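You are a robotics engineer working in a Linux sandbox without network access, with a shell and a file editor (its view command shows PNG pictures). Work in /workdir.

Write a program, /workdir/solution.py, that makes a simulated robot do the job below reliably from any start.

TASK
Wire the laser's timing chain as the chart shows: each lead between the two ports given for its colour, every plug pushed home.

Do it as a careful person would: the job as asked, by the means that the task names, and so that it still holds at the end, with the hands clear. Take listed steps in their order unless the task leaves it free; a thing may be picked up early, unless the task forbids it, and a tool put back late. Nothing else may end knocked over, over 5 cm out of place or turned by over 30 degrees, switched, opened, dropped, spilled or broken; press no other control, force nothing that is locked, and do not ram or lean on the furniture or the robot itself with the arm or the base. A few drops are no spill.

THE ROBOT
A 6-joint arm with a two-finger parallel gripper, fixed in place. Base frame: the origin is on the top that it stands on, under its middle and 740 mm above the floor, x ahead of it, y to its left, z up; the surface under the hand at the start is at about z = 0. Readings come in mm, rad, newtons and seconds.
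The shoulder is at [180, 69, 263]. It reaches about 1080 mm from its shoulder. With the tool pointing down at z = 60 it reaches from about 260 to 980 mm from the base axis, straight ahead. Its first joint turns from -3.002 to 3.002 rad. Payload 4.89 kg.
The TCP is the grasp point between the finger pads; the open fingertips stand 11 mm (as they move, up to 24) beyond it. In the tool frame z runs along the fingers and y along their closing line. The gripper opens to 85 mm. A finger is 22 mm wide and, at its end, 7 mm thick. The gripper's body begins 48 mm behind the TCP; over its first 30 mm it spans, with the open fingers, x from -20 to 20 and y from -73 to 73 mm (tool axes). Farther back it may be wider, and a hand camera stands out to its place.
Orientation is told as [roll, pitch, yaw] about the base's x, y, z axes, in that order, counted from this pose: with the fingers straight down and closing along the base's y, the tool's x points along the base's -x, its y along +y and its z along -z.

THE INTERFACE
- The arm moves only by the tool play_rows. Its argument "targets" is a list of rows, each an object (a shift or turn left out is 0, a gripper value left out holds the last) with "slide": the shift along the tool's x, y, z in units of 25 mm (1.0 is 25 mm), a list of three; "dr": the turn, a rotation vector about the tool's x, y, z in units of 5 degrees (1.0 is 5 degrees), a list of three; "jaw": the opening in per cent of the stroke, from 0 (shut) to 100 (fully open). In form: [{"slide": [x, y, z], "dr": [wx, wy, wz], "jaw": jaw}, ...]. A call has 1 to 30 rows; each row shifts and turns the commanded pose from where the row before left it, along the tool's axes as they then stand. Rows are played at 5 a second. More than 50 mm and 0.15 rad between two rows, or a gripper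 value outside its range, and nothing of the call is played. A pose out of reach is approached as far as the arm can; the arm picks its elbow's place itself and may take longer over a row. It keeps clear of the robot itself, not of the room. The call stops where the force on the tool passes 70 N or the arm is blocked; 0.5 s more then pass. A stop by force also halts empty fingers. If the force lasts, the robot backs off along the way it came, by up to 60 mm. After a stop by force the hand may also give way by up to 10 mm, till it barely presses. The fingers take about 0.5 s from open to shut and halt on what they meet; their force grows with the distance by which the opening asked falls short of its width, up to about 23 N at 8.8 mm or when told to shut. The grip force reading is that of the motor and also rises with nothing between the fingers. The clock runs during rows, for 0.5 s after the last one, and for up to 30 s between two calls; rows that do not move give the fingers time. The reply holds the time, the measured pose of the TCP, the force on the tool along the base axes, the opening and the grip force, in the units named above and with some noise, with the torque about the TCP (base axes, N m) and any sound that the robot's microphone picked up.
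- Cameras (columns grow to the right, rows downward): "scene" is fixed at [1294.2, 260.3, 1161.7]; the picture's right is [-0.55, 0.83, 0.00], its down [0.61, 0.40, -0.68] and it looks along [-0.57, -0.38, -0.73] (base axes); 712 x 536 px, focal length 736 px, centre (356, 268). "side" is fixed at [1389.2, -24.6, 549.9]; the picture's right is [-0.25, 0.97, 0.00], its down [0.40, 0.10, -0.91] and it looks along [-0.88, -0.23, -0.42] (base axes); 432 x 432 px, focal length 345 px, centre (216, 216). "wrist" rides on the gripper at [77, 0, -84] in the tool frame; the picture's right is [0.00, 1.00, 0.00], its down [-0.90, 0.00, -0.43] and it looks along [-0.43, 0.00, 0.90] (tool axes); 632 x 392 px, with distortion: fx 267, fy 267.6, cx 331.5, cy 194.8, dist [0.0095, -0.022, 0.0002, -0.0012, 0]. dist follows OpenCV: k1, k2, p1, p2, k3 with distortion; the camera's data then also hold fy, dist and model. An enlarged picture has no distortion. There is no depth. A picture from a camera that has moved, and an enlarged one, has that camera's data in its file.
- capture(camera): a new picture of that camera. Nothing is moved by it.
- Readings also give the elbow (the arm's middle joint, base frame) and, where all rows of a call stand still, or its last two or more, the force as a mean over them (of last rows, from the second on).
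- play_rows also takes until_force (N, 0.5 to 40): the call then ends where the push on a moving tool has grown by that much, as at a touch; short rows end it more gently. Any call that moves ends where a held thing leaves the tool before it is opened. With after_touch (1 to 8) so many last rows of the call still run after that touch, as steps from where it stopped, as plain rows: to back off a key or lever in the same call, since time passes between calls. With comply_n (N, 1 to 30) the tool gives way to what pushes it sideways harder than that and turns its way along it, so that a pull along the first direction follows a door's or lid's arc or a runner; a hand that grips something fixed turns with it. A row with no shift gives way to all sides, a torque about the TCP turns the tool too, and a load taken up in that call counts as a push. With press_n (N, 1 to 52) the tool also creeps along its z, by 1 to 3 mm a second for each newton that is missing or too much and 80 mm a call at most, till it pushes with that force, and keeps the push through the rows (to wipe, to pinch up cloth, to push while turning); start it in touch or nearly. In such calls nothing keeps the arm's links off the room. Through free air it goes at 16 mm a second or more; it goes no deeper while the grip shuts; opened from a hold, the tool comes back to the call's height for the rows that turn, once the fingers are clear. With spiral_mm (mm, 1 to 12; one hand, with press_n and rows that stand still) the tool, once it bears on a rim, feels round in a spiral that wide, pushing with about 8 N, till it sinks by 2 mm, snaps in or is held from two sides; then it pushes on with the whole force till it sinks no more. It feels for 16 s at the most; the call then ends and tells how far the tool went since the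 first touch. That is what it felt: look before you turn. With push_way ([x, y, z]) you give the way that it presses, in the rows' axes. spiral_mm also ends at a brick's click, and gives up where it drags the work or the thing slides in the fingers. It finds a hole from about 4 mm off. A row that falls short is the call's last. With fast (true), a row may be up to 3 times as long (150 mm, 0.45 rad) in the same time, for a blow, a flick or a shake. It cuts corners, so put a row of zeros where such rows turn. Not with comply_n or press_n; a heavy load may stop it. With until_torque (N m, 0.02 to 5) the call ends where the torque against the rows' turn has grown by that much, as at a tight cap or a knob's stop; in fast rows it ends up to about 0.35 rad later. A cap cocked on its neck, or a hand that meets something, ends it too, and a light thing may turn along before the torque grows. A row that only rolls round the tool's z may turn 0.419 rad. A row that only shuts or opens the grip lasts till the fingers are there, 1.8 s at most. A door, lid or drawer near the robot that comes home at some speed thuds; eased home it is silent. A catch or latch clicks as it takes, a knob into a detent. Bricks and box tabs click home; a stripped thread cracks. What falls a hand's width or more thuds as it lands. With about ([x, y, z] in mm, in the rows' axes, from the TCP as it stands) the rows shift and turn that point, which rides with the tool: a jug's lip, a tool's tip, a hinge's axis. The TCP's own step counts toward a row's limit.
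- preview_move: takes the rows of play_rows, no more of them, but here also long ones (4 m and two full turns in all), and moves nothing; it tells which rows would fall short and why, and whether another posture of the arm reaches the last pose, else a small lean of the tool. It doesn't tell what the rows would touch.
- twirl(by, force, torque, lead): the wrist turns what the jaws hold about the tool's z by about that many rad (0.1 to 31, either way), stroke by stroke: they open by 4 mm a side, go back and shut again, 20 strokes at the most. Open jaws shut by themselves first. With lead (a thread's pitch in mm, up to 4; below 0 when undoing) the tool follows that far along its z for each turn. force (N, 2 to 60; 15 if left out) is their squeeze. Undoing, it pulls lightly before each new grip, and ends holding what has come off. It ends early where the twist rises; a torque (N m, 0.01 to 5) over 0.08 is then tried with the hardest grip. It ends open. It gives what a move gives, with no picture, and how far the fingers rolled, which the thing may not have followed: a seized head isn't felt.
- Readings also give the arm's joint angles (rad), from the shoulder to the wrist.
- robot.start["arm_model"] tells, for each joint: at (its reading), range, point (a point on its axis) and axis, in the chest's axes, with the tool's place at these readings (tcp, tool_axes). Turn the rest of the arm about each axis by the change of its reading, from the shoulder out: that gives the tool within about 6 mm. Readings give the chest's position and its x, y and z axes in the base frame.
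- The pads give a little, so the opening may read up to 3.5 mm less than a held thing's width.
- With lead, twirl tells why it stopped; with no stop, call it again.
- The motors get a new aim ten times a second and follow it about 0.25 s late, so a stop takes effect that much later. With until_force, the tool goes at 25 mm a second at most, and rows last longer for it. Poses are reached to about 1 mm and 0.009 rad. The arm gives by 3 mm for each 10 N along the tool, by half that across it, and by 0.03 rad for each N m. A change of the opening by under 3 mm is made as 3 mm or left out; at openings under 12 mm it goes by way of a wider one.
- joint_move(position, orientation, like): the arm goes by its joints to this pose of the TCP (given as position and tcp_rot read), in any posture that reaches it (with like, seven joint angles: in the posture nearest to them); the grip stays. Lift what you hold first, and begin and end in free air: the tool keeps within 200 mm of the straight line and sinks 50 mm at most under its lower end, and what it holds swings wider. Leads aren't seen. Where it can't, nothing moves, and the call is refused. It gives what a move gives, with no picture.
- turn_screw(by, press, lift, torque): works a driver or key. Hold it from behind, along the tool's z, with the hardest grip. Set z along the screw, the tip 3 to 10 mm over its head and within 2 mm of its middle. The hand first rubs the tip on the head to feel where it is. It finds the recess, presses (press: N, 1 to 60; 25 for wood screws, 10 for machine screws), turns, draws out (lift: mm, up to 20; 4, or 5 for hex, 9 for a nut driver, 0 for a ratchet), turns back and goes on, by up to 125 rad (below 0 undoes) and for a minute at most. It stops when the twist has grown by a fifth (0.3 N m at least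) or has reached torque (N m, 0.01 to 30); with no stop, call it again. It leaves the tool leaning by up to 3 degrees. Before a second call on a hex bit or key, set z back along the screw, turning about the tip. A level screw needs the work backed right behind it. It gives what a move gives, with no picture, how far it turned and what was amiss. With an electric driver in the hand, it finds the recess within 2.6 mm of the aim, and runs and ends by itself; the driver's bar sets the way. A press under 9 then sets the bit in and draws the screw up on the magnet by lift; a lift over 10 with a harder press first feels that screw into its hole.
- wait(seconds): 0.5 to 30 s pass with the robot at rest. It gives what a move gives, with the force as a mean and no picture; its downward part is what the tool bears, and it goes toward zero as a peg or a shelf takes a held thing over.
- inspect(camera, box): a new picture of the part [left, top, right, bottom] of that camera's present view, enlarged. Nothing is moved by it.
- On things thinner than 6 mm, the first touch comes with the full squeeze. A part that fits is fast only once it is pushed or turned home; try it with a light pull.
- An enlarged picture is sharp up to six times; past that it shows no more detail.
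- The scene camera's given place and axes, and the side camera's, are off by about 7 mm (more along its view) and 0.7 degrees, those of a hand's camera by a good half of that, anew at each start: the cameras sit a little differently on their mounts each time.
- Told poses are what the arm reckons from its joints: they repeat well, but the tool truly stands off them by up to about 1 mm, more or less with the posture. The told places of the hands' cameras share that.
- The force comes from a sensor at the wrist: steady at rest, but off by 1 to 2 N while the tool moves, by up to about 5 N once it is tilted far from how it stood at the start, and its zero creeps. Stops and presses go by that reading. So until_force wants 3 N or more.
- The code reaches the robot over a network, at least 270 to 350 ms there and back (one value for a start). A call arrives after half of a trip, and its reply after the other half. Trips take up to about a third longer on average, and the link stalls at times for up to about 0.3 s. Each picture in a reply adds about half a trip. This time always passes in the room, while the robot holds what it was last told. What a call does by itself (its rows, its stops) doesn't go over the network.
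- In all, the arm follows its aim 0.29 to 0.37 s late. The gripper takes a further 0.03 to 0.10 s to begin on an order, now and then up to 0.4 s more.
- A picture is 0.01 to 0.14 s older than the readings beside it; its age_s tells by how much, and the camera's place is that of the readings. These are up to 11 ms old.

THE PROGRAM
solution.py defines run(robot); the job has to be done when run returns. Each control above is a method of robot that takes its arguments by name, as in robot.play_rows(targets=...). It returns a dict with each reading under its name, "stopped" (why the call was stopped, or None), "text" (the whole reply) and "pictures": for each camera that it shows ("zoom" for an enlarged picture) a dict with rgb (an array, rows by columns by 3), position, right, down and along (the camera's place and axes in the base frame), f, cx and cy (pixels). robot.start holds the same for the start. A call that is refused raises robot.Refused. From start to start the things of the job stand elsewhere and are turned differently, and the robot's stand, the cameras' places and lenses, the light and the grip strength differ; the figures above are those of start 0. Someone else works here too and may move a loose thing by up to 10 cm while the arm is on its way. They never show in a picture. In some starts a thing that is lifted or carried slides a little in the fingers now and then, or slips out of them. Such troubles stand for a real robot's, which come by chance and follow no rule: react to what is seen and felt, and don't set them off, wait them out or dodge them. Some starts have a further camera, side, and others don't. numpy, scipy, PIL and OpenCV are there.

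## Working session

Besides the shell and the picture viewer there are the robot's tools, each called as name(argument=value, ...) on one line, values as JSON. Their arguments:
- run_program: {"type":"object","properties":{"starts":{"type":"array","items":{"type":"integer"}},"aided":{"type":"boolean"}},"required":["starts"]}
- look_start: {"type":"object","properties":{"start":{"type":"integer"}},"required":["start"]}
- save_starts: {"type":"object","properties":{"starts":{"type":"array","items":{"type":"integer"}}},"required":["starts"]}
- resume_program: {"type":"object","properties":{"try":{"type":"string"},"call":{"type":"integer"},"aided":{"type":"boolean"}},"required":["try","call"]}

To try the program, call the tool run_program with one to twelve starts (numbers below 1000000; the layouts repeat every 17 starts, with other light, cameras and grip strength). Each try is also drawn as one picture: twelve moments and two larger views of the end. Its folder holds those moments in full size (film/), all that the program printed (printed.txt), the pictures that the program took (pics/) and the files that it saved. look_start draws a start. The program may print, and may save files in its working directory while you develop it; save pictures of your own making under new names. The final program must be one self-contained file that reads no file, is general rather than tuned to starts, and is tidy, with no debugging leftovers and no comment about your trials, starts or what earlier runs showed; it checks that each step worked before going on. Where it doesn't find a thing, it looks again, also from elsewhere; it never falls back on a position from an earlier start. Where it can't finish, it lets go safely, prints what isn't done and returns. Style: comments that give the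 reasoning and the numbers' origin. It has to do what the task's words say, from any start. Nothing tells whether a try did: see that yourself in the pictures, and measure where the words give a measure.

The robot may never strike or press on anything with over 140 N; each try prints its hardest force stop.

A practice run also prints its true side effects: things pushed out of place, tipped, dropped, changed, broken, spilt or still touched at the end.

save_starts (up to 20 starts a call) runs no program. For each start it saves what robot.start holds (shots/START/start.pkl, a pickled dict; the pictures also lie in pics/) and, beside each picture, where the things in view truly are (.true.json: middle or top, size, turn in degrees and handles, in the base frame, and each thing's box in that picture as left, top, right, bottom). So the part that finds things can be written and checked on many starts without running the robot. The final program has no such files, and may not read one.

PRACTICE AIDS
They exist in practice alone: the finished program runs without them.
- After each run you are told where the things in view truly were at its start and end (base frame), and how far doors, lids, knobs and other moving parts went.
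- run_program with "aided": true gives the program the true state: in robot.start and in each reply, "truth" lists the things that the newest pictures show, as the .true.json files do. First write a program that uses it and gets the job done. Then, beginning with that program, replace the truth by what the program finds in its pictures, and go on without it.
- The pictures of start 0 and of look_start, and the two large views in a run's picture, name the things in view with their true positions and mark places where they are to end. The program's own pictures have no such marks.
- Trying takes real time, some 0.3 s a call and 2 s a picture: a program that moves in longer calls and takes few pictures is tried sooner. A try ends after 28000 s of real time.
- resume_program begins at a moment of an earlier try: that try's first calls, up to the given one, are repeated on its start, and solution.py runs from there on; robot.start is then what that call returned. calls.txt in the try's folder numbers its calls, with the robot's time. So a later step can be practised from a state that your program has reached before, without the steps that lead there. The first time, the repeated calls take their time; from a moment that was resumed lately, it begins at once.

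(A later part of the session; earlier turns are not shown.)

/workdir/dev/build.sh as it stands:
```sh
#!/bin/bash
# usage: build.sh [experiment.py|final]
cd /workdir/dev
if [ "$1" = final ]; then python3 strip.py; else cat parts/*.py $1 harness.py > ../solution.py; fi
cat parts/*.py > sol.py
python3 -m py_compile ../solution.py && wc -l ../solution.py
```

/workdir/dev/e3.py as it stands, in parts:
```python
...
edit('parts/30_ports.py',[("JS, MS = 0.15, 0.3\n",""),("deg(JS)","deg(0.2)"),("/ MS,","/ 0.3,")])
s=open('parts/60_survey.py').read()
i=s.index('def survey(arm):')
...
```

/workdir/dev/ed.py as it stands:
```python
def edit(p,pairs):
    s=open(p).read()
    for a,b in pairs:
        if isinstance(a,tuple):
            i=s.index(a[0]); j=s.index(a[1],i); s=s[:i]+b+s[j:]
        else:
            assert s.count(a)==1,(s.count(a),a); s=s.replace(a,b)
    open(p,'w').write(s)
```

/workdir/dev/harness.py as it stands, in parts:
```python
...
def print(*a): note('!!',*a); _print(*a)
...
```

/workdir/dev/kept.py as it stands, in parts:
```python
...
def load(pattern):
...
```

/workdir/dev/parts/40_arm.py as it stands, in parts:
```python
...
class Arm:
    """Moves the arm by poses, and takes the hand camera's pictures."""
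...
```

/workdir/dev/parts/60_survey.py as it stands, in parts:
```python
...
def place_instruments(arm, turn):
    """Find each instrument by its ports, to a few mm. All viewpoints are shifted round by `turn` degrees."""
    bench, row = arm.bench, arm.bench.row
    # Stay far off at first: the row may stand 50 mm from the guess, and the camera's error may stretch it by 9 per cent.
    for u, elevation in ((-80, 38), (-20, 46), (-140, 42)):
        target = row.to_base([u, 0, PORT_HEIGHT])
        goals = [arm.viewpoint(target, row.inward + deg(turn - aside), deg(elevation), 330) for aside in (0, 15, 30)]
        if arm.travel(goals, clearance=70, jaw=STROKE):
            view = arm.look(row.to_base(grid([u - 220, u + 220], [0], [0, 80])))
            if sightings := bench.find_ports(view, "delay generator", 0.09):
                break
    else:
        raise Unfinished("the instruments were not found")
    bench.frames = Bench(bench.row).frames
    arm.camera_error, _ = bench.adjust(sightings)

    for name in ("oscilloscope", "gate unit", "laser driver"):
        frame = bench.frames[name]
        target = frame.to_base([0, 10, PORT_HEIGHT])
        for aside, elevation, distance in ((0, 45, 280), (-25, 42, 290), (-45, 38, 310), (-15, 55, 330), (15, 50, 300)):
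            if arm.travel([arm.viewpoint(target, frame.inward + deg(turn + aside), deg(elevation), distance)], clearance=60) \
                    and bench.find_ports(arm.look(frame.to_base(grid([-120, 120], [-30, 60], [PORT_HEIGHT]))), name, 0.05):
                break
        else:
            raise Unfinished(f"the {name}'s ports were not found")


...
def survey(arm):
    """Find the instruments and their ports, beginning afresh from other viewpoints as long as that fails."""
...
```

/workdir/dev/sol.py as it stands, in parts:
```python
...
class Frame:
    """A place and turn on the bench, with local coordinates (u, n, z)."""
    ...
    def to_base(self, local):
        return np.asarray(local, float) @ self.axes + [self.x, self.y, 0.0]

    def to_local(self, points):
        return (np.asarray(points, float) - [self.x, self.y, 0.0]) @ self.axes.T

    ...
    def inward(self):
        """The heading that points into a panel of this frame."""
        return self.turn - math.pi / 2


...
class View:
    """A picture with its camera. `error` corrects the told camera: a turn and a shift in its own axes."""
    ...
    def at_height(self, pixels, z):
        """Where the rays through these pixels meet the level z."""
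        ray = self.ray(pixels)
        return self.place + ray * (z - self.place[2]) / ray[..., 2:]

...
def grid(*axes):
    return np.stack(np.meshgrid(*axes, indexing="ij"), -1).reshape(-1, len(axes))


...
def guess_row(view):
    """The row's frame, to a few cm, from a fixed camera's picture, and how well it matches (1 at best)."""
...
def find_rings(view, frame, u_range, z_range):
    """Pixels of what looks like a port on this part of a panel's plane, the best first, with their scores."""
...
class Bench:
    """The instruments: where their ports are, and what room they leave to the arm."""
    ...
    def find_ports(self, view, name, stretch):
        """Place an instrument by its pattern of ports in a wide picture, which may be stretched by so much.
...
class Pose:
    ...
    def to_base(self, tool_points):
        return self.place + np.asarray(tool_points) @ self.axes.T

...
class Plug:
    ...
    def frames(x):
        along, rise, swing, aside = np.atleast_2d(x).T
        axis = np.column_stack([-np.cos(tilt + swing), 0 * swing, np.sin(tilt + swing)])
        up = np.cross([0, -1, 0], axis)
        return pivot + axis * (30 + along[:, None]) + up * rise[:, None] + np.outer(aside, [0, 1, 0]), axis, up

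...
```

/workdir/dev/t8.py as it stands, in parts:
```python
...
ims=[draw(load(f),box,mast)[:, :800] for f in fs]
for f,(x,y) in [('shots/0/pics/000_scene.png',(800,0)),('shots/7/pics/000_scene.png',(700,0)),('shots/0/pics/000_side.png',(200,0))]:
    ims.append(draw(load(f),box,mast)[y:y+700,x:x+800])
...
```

View /workdir/dev/m1.png

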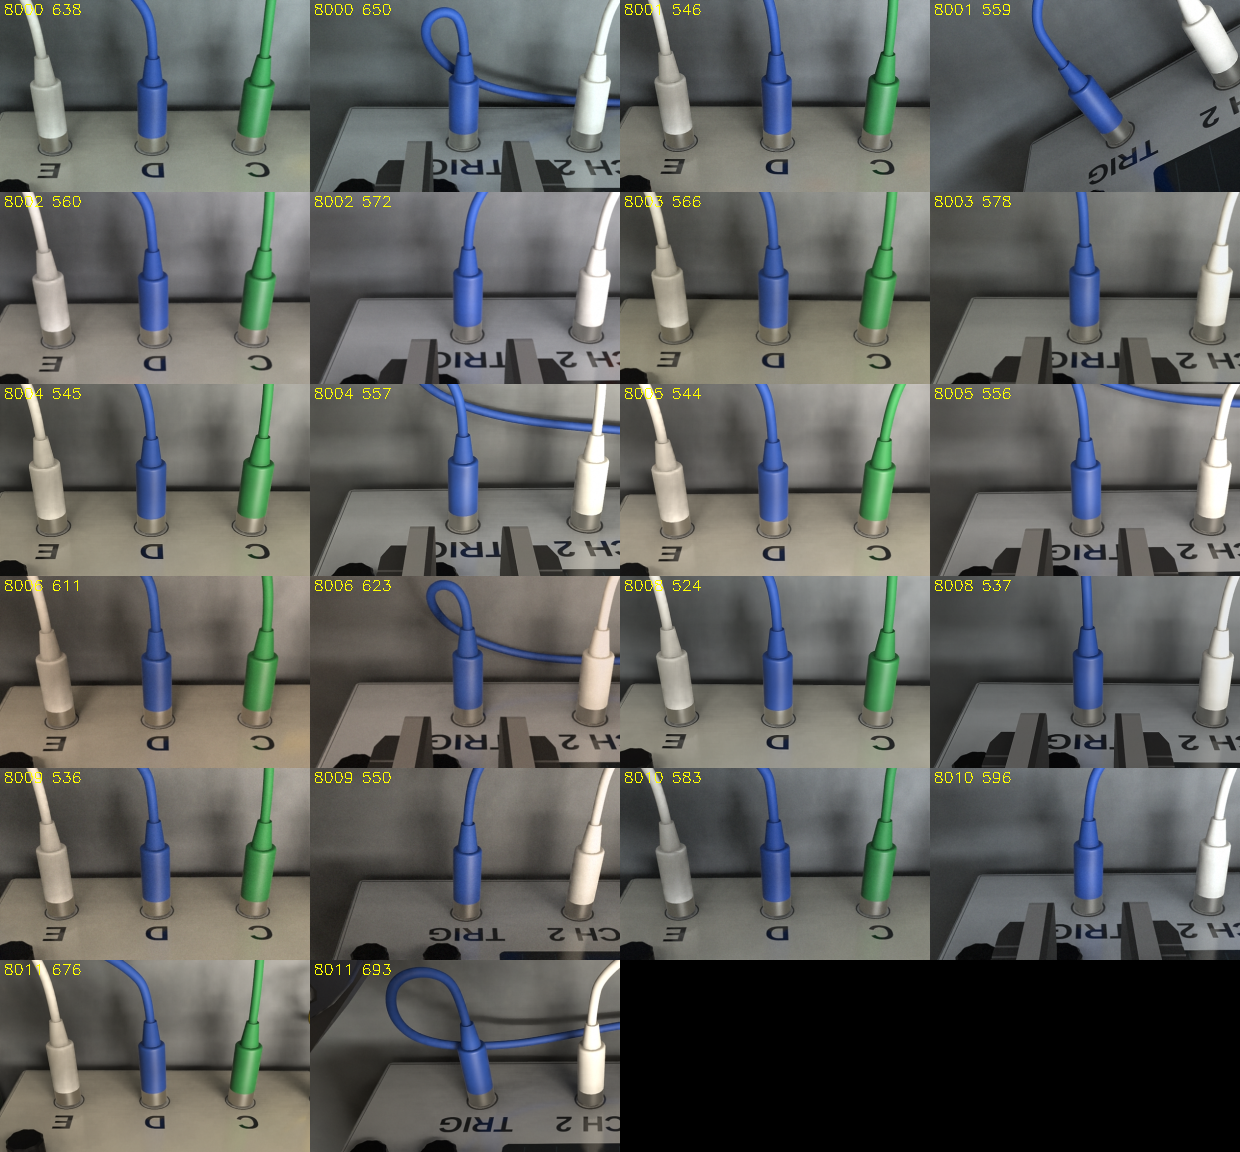

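```bash
cd /workdir/dev && python3 - <<'E'
import cv2, numpy as np, glob, pickle
from sol import *
fs=sorted(glob.glob('../runs/060_start8007/pics/*zoom.png'))[-12:]
fs+= ['../runs/060_start8000/pics/'+n for n in ('000_scene.png','000_side.png','002_zoom.png','005_zoom.png','007_zoom.png','009_zoom.png','012_zoom.png','014_zoom.png')]
ims=[]
for f in fs:
    im=cv2.resize(cv2.imread(f),(400,250)); cv2.putText(im,f.split('start')[1][:4]+' '+f.split('/')[-1][:3],(5,20),0,0.6,(0,255,255),2); ims.append(im)
cv2.imwrite('m1.png',np.vstack([np.hstack(ims[k:k+4]) for k in range(0,len(ims),4)]))
import json
for n in ('scene','side'):
    d=json.load(open(f'../runs/060_start8000/pics/000_{n}.json')); d['rgb']=cv2.imread(f'../runs/060_start8000/pics/000_{n}.png')[...,::-1]
    try:
        row,s=guess_row(View(d)); print(n,row.to_base([0,0,0]).round(),round(math.degrees(row.inward),1),round(s,2))
    except Exception as e: print(n,repr(e),list(d))
E
```

```text
scene [ 516. -525.    0.] -93.3 0.84
side [ 557. -480.    0.] -93.6 0.78
```

View /workdir/dev/m1.png

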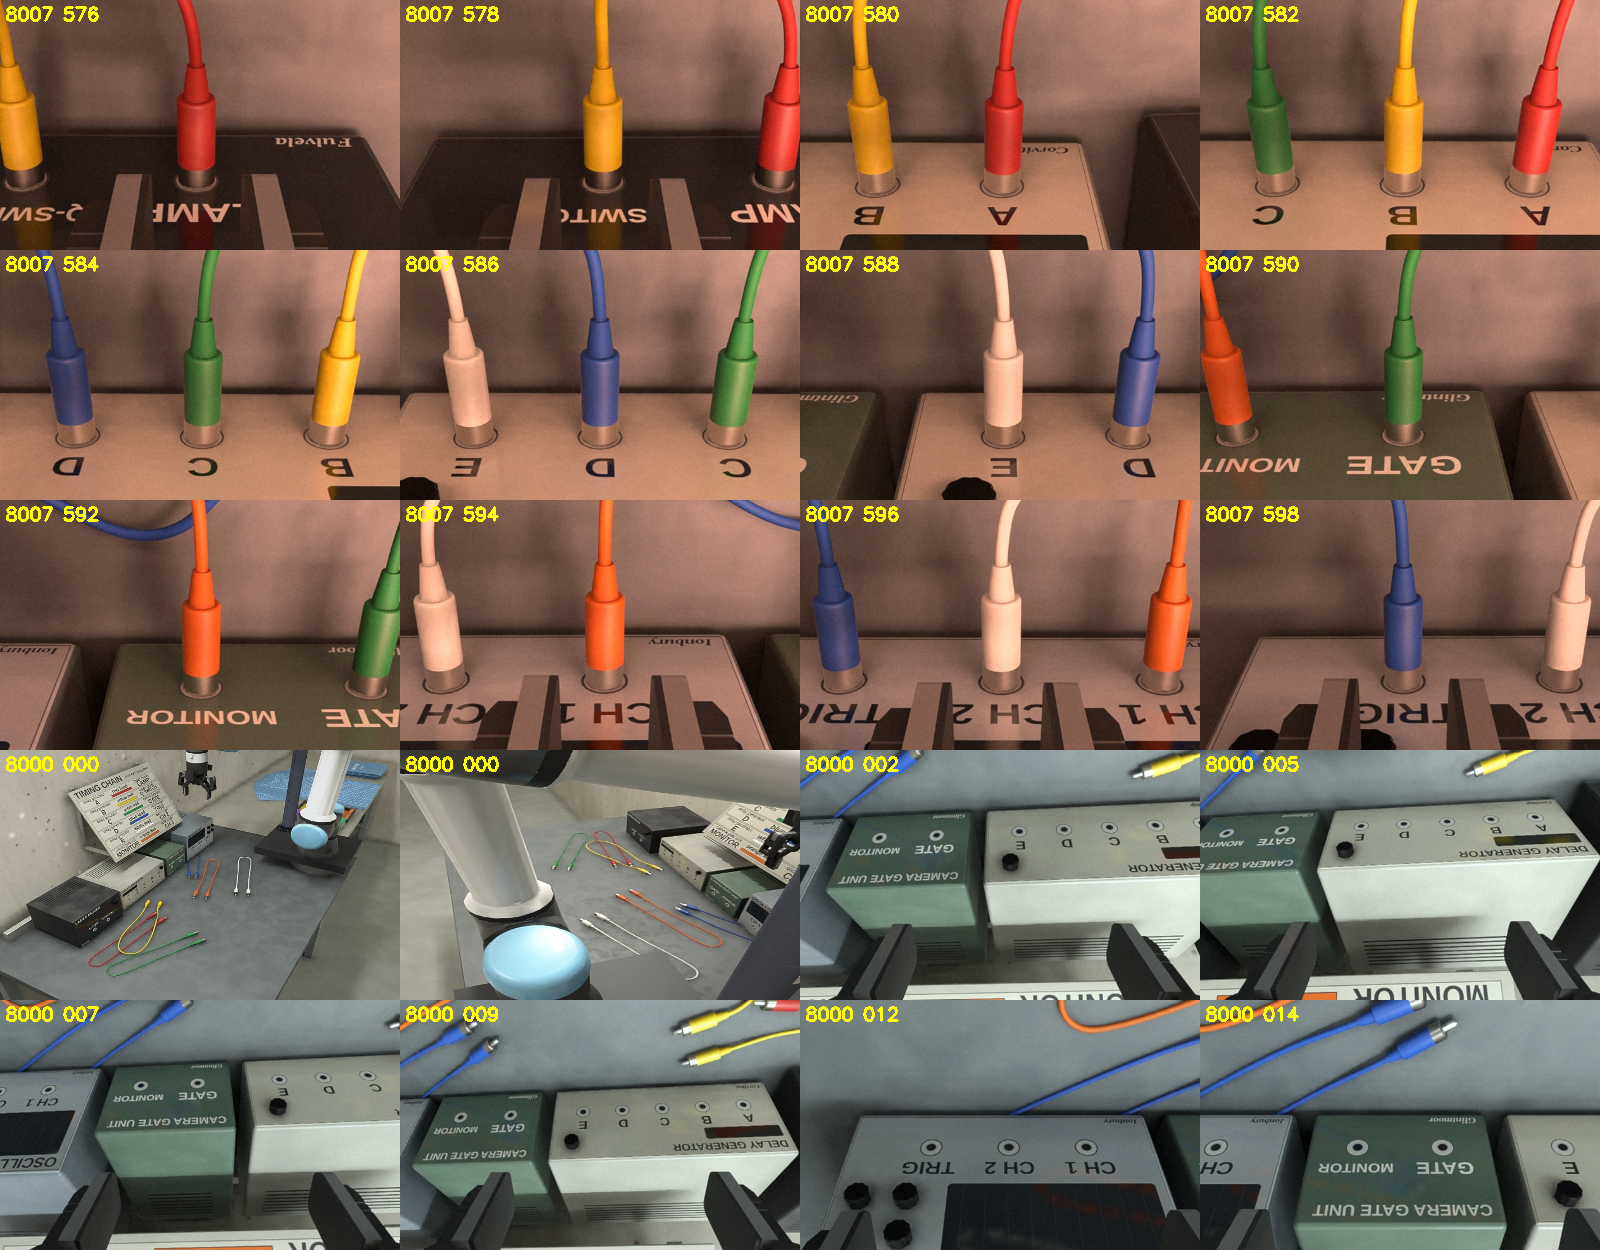

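```bash
cd /workdir/dev && sed -n 140,230p parts/30_ports.py; cat > t83.py <<'E'
import cv2, numpy as np, glob, json, re, os, pickle
from sol import *
# true C plug middle (x, y) and heading of the row per layout, from the end states
TRUE={0:(545,-438),1:(545,-388),2:(495,-338),3:(545,-438),4:(182,-589),7:(545,-288),8:(545,-388),10:(545,-438),11:(495,-438),12:(545,-438),13:(545,-388),14:(545,-438),15:(545,-388),16:(545,-388)}
seen={}
for d in sorted(glob.glob('../runs/*_start*/pics'))+sorted(glob.glob('../shots/*/pics')):
    m=re.search(r'(?:start|shots/)(\d+)/pics',d); s=int(m.group(1))
    if s in seen or not os.path.exists(d+'/000_scene.png') or (d.startswith('../runs') and not os.path.exists(d+'/../calls.txt')): continue
    seen[s]=d
print(len(seen))
out={}
for s,d in seen.items():
    for n in ('scene','side'):
        if not os.path.exists(f'{d}/000_{n}.json'): continue
        j=json.load(open(f'{d}/000_{n}.json')); j['rgb']=cv2.imread(f'{d}/000_{n}.png')[...,::-1]
        row,sc=guess_row(View(j)); out[s,n]=(row.to_base([0,0,0])[:2],row.inward,sc,d)
pickle.dump(out,open('t83.pkl','wb'))
E
time python3 t83.py
```

```text
        score = np.tanh((inner - outer) / 0.2).mean(1)
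        return shifts[score.argmax(), 1] if score.max() > 0.7 and unit(view.place - place)[2] > 0.7 else 0.0

    def follow(self, view, name):
        """Shift an instrument that a push has slid to where this picture, if steep enough, shows its free ports."""
        shifts = [view.at_height(pixel, self.port_height) - self.port(port)
                  for port, pixel in self.sight_ports(view, name, 7).items() if view.ray(pixel)[2] < -0.5]
        shift = np.mean(shifts or [np.zeros(3)], axis=0)
        if np.linalg.norm(shift) > 1.6:  # less than that may be the error of the arm's told pose
            note("  slid", name, (shift @ self.frames[name].axes.T).round(1), len(shifts))
            self.frames[name].x += shift[0]
            self.frames[name].y += shift[1]

    def find_ports(self, view, name, stretch):
        """Place an instrument by its pattern of ports in a wide picture, which may be stretched by so much.

        Returns the ports' sightings as (view, port, pixel); none unless all of its ports are there.
        """
        frame, ports = self.frames[name], INSTRUMENTS[name][3]
        us = np.array(list(ports.values()))
        rings = find_rings(view, frame, (-200, 200), (-50, 100))[:40]
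        spots = np.array([view.at_height(pixel, self.port_height) for pixel, _ in rings])
        best, best_score = [], 0.0
        for a, b in itertools.permutations(spots, 2):
            turn = math.atan2(a[1] - b[1], a[0] - b[0])
            found = Frame(*((a + b) / 2 - level(turn) * (us[0] + us[-1]) / 2)[:2], turn)
            u, n, _ = frame.to_local([found.x, found.y, 0])
            # An instrument may stand well out of line.
            if abs(math.dist(a, b) / np.ptp(us) - 1) > stretch or abs(wrap(turn - frame.turn)) > deg(35) \
                    or max(abs(u), abs(n)) > 110:
                continue
            miss = np.linalg.norm((a + np.outer(us[0] - us, b - a) / np.ptp(us))[:, None] - spots, axis=2)
            matched = [rings[index] for index in miss.argmin(1)]
            # Among equally good patterns, take the one nearest to where the instrument was thought to be.
            score = sum(score for _, score in matched) - math.hypot(u, n) / 1000
            if miss.min(1).max() < 4 and score > best_score:
                best, best_score = [(view, port, pixel) for port, (pixel, _) in zip(ports, matched)], score
                self.frames[name] = found
        return best

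    def adjust(self, sightings):
        """Fit the instruments' frames and the hand camera's error to (view, port, pixel) sightings.

        Returns that error and each sighting's miss in mm.
        """
        views = list({id(view): view for view, _, _ in sightings}.values())
        # Each instrument is counted from the row's frame, so one that isn't seen yet moves with the row.
        others = [name for name in self.frames if self.frames[name] is not self.row]
        start = np.concatenate([np.zeros(10), [PORT_HEIGHT, self.row.x, self.row.y, self.row.turn]] + [
            [*self.row.to_local([f.x, f.y, 0])[:2], f.turn - self.row.turn] for f in map(self.frames.get, others)])
        # The camera's error is told as about 0.4 degrees and 4 mm, and more along its view. The tool stands about 1 mm
        # off its told poses, as from a small error in each joint's zero; left out, that would be blamed on the camera.
        spread = np.concatenate([[deg(0.4)] * 3, [4.0, 4.0, 10.0], [deg(0.2)] * 4, [0.5, 20.0, 20.0, deg(5)]]
                                + [[15.0, 15.0, deg(5)]] * 3)

        def misses(x):
            for view in views:
                view.correct(x[:6] + x[6:10] @ view.sway)
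            self.port_height, row = x[10], Frame(*x[11:14])
            self.frames["delay generator"] = row
            for name, (u, n, turn) in zip(others, x[14:].reshape(-1, 3)):
                self.frames[name] = Frame(*row.to_base([u, n, 0])[:2], row.turn + turn)
            ports = {port: self.port(port) for port in self.owner}
            return np.array([(view.project(ports[port]) - pixel) / view.scale(ports[port])
                             for view, port, pixel in sightings])

        def fit():
            x = least_squares(lambda x: np.append(misses(x).ravel() / 0.3, (x - start) / spread), start,
                              x_scale=spread, loss="soft_l1", f_scale=2.0).x
            return x[:6], np.linalg.norm(misses(x), axis=1)

        error, missed = fit()
        # The arm goes by its told poses, so the ports are placed once more by these alone.
        start[:6], spread[:10] = error, 1e-6
        fit()
        return error, missed

    def distance(self, points, enough=200.0):
        """Each point's distance from the instruments, their knobs and plugs, and the chart, or `enough` if more."""
        shape, points = np.shape(points)[:-1], np.reshape(points, (-1, 3))
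        # The chart's lower edge is 85 mm behind the panels and 165 mm up; it leans back by over 30 degrees.
        _, n, z = self.row.to_local(points).T
        least = np.minimum(np.maximum(n + 80, (n + 80) * math.cos(deg(30)) + (z - 165) * math.sin(deg(30))), enough)
        for name, (_, width, height, ports, knobs) in INSTRUMENTS.items():
            boxes = [([0, -INSTRUMENT_DEPTH / 2, 0], [width / 2, INSTRUMENT_DEPTH / 2, height])]
            boxes += [([u, 0, z], [KNOB_RADIUS, KNOB_LENGTH, KNOB_RADIUS]) for u, z in knobs]
            boxes += [([ports[port], 0, PORT_HEIGHT], [PLUG_RADIUS, BOOT_END - PIN_END, PLUG_RADIUS])
                      for port in self.filled & ports.keys()]
            local = self.frames[name].to_local(points)
            near = (np.abs(local[:, 0]) < width / 2 + enough) & (local[:, 1] < BOOT_END + enough) & (z < height + enough)
            for box in boxes if near.any() else ():
176
real	1m31.675s
user	1m30.010s
sys	0m1.568s
```

```bash
cd /workdir/dev && cat > t84.py <<'E'
import pickle, numpy as np, math, collections
out=pickle.load(open('t83.pkl','rb'))
TRUE={0:(545,-438),1:(545,-388),2:(495,-338),3:(545,-438),4:(182,-589),7:(545,-288),8:(545,-388),10:(545,-438),11:(495,-438),12:(545,-438),13:(545,-388),14:(545,-438),15:(545,-388),16:(545,-388)}
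by=collections.defaultdict(list)
for (s,n),(p,inw,sc,d) in out.items(): by[s%17,n].append((s,p,inw,sc))
for L in range(17):
    for n in ('scene','side'):
        v=by[L,n]
        if not v: continue
        P=np.array([x[1] for x in v])
        if L not in TRUE: print(L,n,len(v),'median',np.median(P,0).round(),'spread',np.abs(P-np.median(P,0)).max(0).round()); continue
        h=math.radians(-135 if L==4 else -90); inward=np.array([math.cos(h),math.sin(h)]); U=np.array([-inward[1],inward[0]])
        o=np.array(TRUE[L])+inward*22
        e=np.column_stack([(P-o)@U,-(P-o)@inward]); t=np.degrees([x[2]-h for x in v])
        print(L,n,len(v),'u',e[:,0].min().round(),e[:,0].max().round(),'n',e[:,1].min().round(),e[:,1].max().round(),'turn',t.min().round(),t.max().round(),[(x[0],ee.round().tolist()) for x,ee in zip(v,e) if np.abs(ee).max()>45])
E
python3 t84.py; grep -l "Looking again" ../runs/*/printed.txt
```

```text
0 scene 14 u -23.0 26.0 n -27.0 19.0 turn -0.0 2.0 []
0 side 14 u -23.0 24.0 n -22.0 20.0 turn -2.0 2.0 []
1 scene 8 u -36.0 9.0 n -27.0 4.0 turn -1.0 0.0 []
1 side 8 u -23.0 17.0 n -26.0 -6.0 turn -3.0 0.0 []
2 scene 19 u -18.0 27.0 n -30.0 12.0 turn -6.0 -1.0 []
2 side 19 u -26.0 32.0 n -34.0 19.0 turn -4.0 5.0 []
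3 scene 7 u -37.0 18.0 n -28.0 8.0 turn -8.0 -3.0 []
3 side 7 u -13.0 8.0 n -24.0 -3.0 turn -8.0 -4.0 []
4 scene 31 u -26.0 37.0 n -64.0 38.0 turn -6.0 -0.0 [(3013, [-26.0, -64.0])]
4 side 31 u -31.0 565.0 n -71.0 14.0 turn -5.0 201.0 [(5138, [565.0, -71.0])]
5 scene 11 median [ 543. -412.] spread [32. 27.]
5 side 11 median [ 534. -425.] spread [37. 27.]
6 scene 6 median [ 532. -412.] spread [29. 34.]
6 side 6 median [ 541. -420.] spread [16. 29.]
7 scene 24 u -31.0 31.0 n -56.0 8.0 turn -9.0 -3.0 [(4036, [-5.0, -56.0]), (6008, [-6.0, -51.0])]
7 side 24 u -28.0 29.0 n -53.0 2.0 turn -10.0 0.0 [(5107, [-0.0, -53.0]), (5158, [-20.0, -49.0])]
8 scene 11 u -10.0 40.0 n -30.0 19.0 turn -6.0 1.0 []
8 side 11 u -4.0 14.0 n -17.0 26.0 turn -5.0 -0.0 []
9 scene 4 median [ 549. -483.] spread [36. 30.]
9 side 4 median [ 543. -465.] spread [19. 13.]
10 scene 6 u -29.0 23.0 n -65.0 46.0 turn -6.0 2.0 [(2016, [14.0, 46.0]), (8000, [-29.0, -65.0])]
10 side 6 u -24.0 30.0 n -38.0 22.0 turn -6.0 3.0 []
11 scene 5 u -6.0 27.0 n -44.0 24.0 turn -6.0 -3.0 []
11 side 5 u -0.0 34.0 n -40.0 13.0 turn -5.0 -2.0 []
12 scene 6 u -20.0 10.0 n -18.0 4.0 turn -7.0 3.0 []
12 side 6 u -9.0 9.0 n -25.0 -1.0 turn -7.0 -1.0 []
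13 scene 6 u -18.0 14.0 n -24.0 10.0 turn -3.0 1.0 []
13 side 6 u -29.0 12.0 n -37.0 -2.0 turn -4.0 -0.0 []
14 scene 6 u -14.0 19.0 n 2.0 16.0 turn -1.0 2.0 []
14 side 6 u -47.0 6.0 n -23.0 25.0 turn -2.0 3.0 [(8004, [-47.0, -18.0])]
15 scene 6 u -32.0 11.0 n -12.0 34.0 turn 2.0 3.0 []
15 side 6 u 0.0 14.0 n -30.0 26.0 turn -8.0 3.0 []
16 scene 6 u -11.0 31.0 n -20.0 23.0 turn -5.0 3.0 []
16 side 6 u -15.0 16.0 n -7.0 9.0 turn -4.0 3.0 []
../runs/060_start8000/printed.txt
```

```bash
cd /workdir/dev && cat > t85.py <<'E'
import cv2, json
from sol import *
import sol
def load(f):
    j=json.load(open(f+'.json')); j['rgb']=cv2.imread(f+'.png')[...,::-1]; return j
d='../runs/060_start8000/pics/'
row,_=guess_row(View(load(d+'000_scene')))
for n in ('002','005','007','009'):
    v=View(load(d+n+'_zoom'))
    for dn in (0,20,40,65):
        b=Bench(Frame(*row.to_base([0,dn,0])[:2],row.turn))
        rings=find_rings(v,b.row,(-200,200),(-50,100))[:40]
        spots=np.array([v.at_height(p,40) for p,_ in rings]).reshape(-1,3)
        print(n,dn,len(rings),[(round(x),round(y),round(float(s),2)) for (x,y,_),(_,s) in zip(spots,rings)][:7],len(b.find_ports(v,'delay generator',0.09)))
E
python3 t85.py
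```

```text
002 0 5 [(375, -453, 0.96), (460, -453, 0.95), (504, -453, 0.93), (548, -452, 0.93), (593, -452, 0.91)] 0
002 20 5 [(375, -453, 0.98), (460, -453, 0.97), (504, -453, 0.96), (549, -453, 0.96), (593, -453, 0.95)] 0
002 40 5 [(375, -453, 0.99), (459, -453, 0.99), (504, -453, 0.99), (548, -453, 0.98), (593, -453, 0.97)] 0
002 65 6 [(548, -453, 0.99), (504, -453, 0.98), (593, -453, 0.98), (459, -453, 0.98), (375, -453, 0.97), (316, -454, 0.87)] 0
005 0 2 [(375, -454, 0.95), (380, -467, 0.74)] 0
005 20 5 [(375, -454, 0.97), (504, -453, 0.96), (460, -453, 0.96), (549, -453, 0.95), (594, -453, 0.94)] 0
005 40 6 [(504, -453, 0.98), (375, -454, 0.98), (460, -453, 0.97), (593, -453, 0.97), (549, -453, 0.97), (638, -453, 0.96)] 5
005 65 7 [(594, -453, 0.98), (638, -453, 0.98), (549, -453, 0.98), (505, -453, 0.97), (460, -453, 0.97), (375, -454, 0.94), (316, -454, 0.93)] 5
007 0 4 [(375, -453, 0.94), (459, -453, 0.94), (503, -453, 0.93), (389, -471, 0.73)] 0
007 20 4 [(375, -453, 0.97), (459, -453, 0.97), (503, -453, 0.95), (547, -453, 0.94)] 0
007 40 4 [(459, -453, 0.99), (375, -454, 0.98), (503, -453, 0.98), (547, -452, 0.97)] 0
007 65 4 [(503, -453, 0.98), (459, -453, 0.98), (548, -452, 0.97), (374, -453, 0.97)] 0
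009 0 6 [(376, -452, 0.97), (460, -452, 0.96), (504, -452, 0.96), (549, -452, 0.95), (593, -452, 0.95), (638, -451, 0.94)] 5
009 20 6 [(376, -453, 0.98), (460, -452, 0.98), (504, -452, 0.98), (593, -452, 0.97), (549, -452, 0.97), (638, -451, 0.97)] 5
009 40 6 [(505, -452, 0.99), (376, -452, 0.99), (549, -452, 0.98), (638, -452, 0.98), (460, -452, 0.98), (593, -451, 0.98)] 5
009 65 7 [(549, -452, 0.99), (593, -452, 0.99), (638, -452, 0.98), (505, -452, 0.98), (460, -452, 0.98), (376, -453, 0.96), (317, -453, 0.93)] 5
```

```bash
cd /workdir/dev && python3 - <<'E'
from ed import edit
edit('parts/30_ports.py',[
('rings = find_rings(view, frame, (-200, 200), (-50, 100))[:40]',
 '# Seen from above, the ports of a panel that stands 90 mm before or behind its guessed plane still fall in this part.\n        rings = find_rings(view, frame, (-280, 280), (-120, 130))[:40]'),
])
edit('parts/60_survey.py',[
("the row may stand 50 mm from the guess","the row may stand 70 mm from the guess"),
("grid([u - 220, u + 220], [0], [0, 80])","grid([u - 220, u + 220], [0, 40], [0, 80])"),
])
E
cat exp_survey.py; cat harness.py | head -70
```

```text
def run(robot):
    arm=Arm(robot)
    bench=survey(arm)
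    row=bench.row
    print('err',np.degrees(arm.camera_error[:3]),arm.camera_error[3:],'row',round(row.x,1),round(row.y,1),round(math.degrees(row.turn),2),'base at',row.to_local([0,0,0]))
    arm.grip(13)
    for p,h in [([380,-200,200],-150),([420,-100,60],-140),([200,-330,200],-170)]:
        if abs(row.turn)<.3 and p[1]<-300: continue
        ok=arm.travel([Pose(np.array(p,float),deg(h),deg(30))]); v=arm.look(); print(ok,p)
    arm.travel([Pose(row.to_base([-100,110,90]),row.inward,deg(15))])
    import re
    for port in ['TRIG','CH 2','CH 1']:
        print(port)
        for tilt in (5,12,18,25,32,40):
            out=[]
            for roll in (0,15,30,45,55,65,75,85):
                f=bench.panel(port); g=np.array([0,0,FINGER_END]); P=Pose(np.zeros(3),f.inward,deg(tilt),deg(-roll))
                end=P.putting(g,bench.port(port)+f.axes[1]*20); pre=end.moved(f.axes[1]*14)
                way=[arm.unwound(w) for w in [replace(pre,place=row.to_base([-100,90,70])),pre.moved(f.axes[0]*100+[0,0,20]),pre,end]]
                steps=arm._steps(arm.aim,way,50,.3)
                t=robot.preview_move(targets=arm._rows(arm.aim,steps))['text']
                m=re.search(r'short by ([\d.]+)',t); rows=re.search(r'row ([\d, ]+)\(',t)
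                last=rows and int(rows.group(1).split(',')[-1])==len(steps)
                out.append('%-16s'%((('X' if last else 'p')+m.group(1)[:-2]+('A' if 'another' in t else '')+('b' if 'body' in t else '?') if m else 'OK')+' c%d'%arm.clearance(end,hand_points(13))))
            print('%3d'%tilt,''.join(out))

# ===================== development harness (not part of the final program) =====================
import pickle as _pickle, time as _time
np.set_printoptions(precision=2, suppress=True, linewidth=200)
class _Recorder:
    def __init__(self, robot):
        self._r = robot; self.Refused = robot.Refused; self.start = robot.start; self.calls = 0
        self._f = open('log.pkl', 'wb'); self._put('start', {}, robot.start)
    def _put(self, name, kw, rep):
        if isinstance(rep, dict):
            rep = dict(rep)
            rep['pictures'] = {k: dict(v, rgb=cv2.imencode('.webp', v['rgb'], [cv2.IMWRITE_WEBP_QUALITY, 97])[1]) for k, v in rep.get('pictures', {}).items()}
        _pickle.dump((name, kw, rep), self._f); self._f.flush()
    def __getattr__(self, name):
        def call(**kw):
            try: rep = getattr(self._r, name)(**kw)
            except self.Refused as e:
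                self._put(name, kw, str(e)); print('REFUSED', name, e); raise
            self.calls += 1
            self._put(name, kw, rep)
            return rep
        return call
_real_run = run
def run(robot):
    t = _time.time(); c = _time.process_time()
    try: _real_run(_Recorder(robot))
    finally: print('real %.0f s, cpu %.0f s' % (_time.time() - t, _time.process_time() - c))
_R=[None]
_init=_Recorder.__init__
def _init2(self,robot): _init(self,robot); _R[0]=self
_Recorder.__init__=_init2
_notes=open('notes.txt','w')
def note(*a,level=1):
    _notes.write('[%d] '%_R[0].calls+' '.join(str(x) for x in a)+'\n'); _notes.flush()
_print=print
def print(*a): note('!!',*a); _print(*a)
_kept=open('kept.pkl','wb')
def keep(tag,job,view,plug=None):
    p=plug or job.arm.held or Plug('red',UP,UP)
    _pickle.dump((tag,_R[0].calls,job.cast,dict(colour=p.colour,tip=p.tip,axis=p.axis),vars(view)|{'leads':None,'filled':set(job.bench.filled),'pose':vars(getattr(view,'pose',job.arm.now)),'rgb':cv2.imencode('.webp',view.rgb,[cv2.IMWRITE_WEBP_QUALITY, 101 if tag!='down' else 100])[1]},
        {k:vars(f) for k,f in job.bench.frames.items()},job.bench.port_height),_kept); _kept.flush()
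```

```bash
cd /workdir/dev && python3 - <<'E'
from ed import edit
edit('parts/60_survey.py',[("grid([u - 220, u + 220], [0, 40], [0, 80])","grid([u - 220, u + 220], [0], [0, 80])")])
E
python3 t85.py | cut -c1-12,150- | awk '{print $1,$2,$3,$NF}' | tr '\n' ';'
cat > exp_guess.py <<'E'
_guess_row = guess_row
def run(robot):
    global guess_row
    k = int(abs(robot.start["position"][0] * 10)) % 6
    du, dn = [(-40, -60), (40, -60), (0, -70), (40, 55), (-40, 55), (0, 0)][k]
    def guess_row(view):
        row, s = _guess_row(view)
        return Frame(*row.to_base([du, dn, 0])[:2], row.turn), s
    robot.start["pictures"].pop("side", None)
    first, _ = guess_row(View(robot.start["pictures"]["scene"]))
    arm = Arm(robot)
    bench = survey(arm)
    print("guess off by", bench.row.to_local([first.x, first.y, 0])[:2].round(), {n: (round(f.x), round(f.y)) for n, f in bench.frames.items()})
E
./build.sh exp_guess.py
```

```text
002 0 5 [(37;002 20 5 [(3;002 40 5 [(3;002 65 6 [(5;005 0 2 [(37;005 20 5 [(3;005 40 6 [(5;005 65 7 [(5;007 0 4 [(37;007 20 4 [(3;007 40 4 [(4;007 65 4 [(5;009 0 6 [(37;009 20 6 [(3;009 40 6 [(5;009 65 7 [(5;2074 ../solution.py
```

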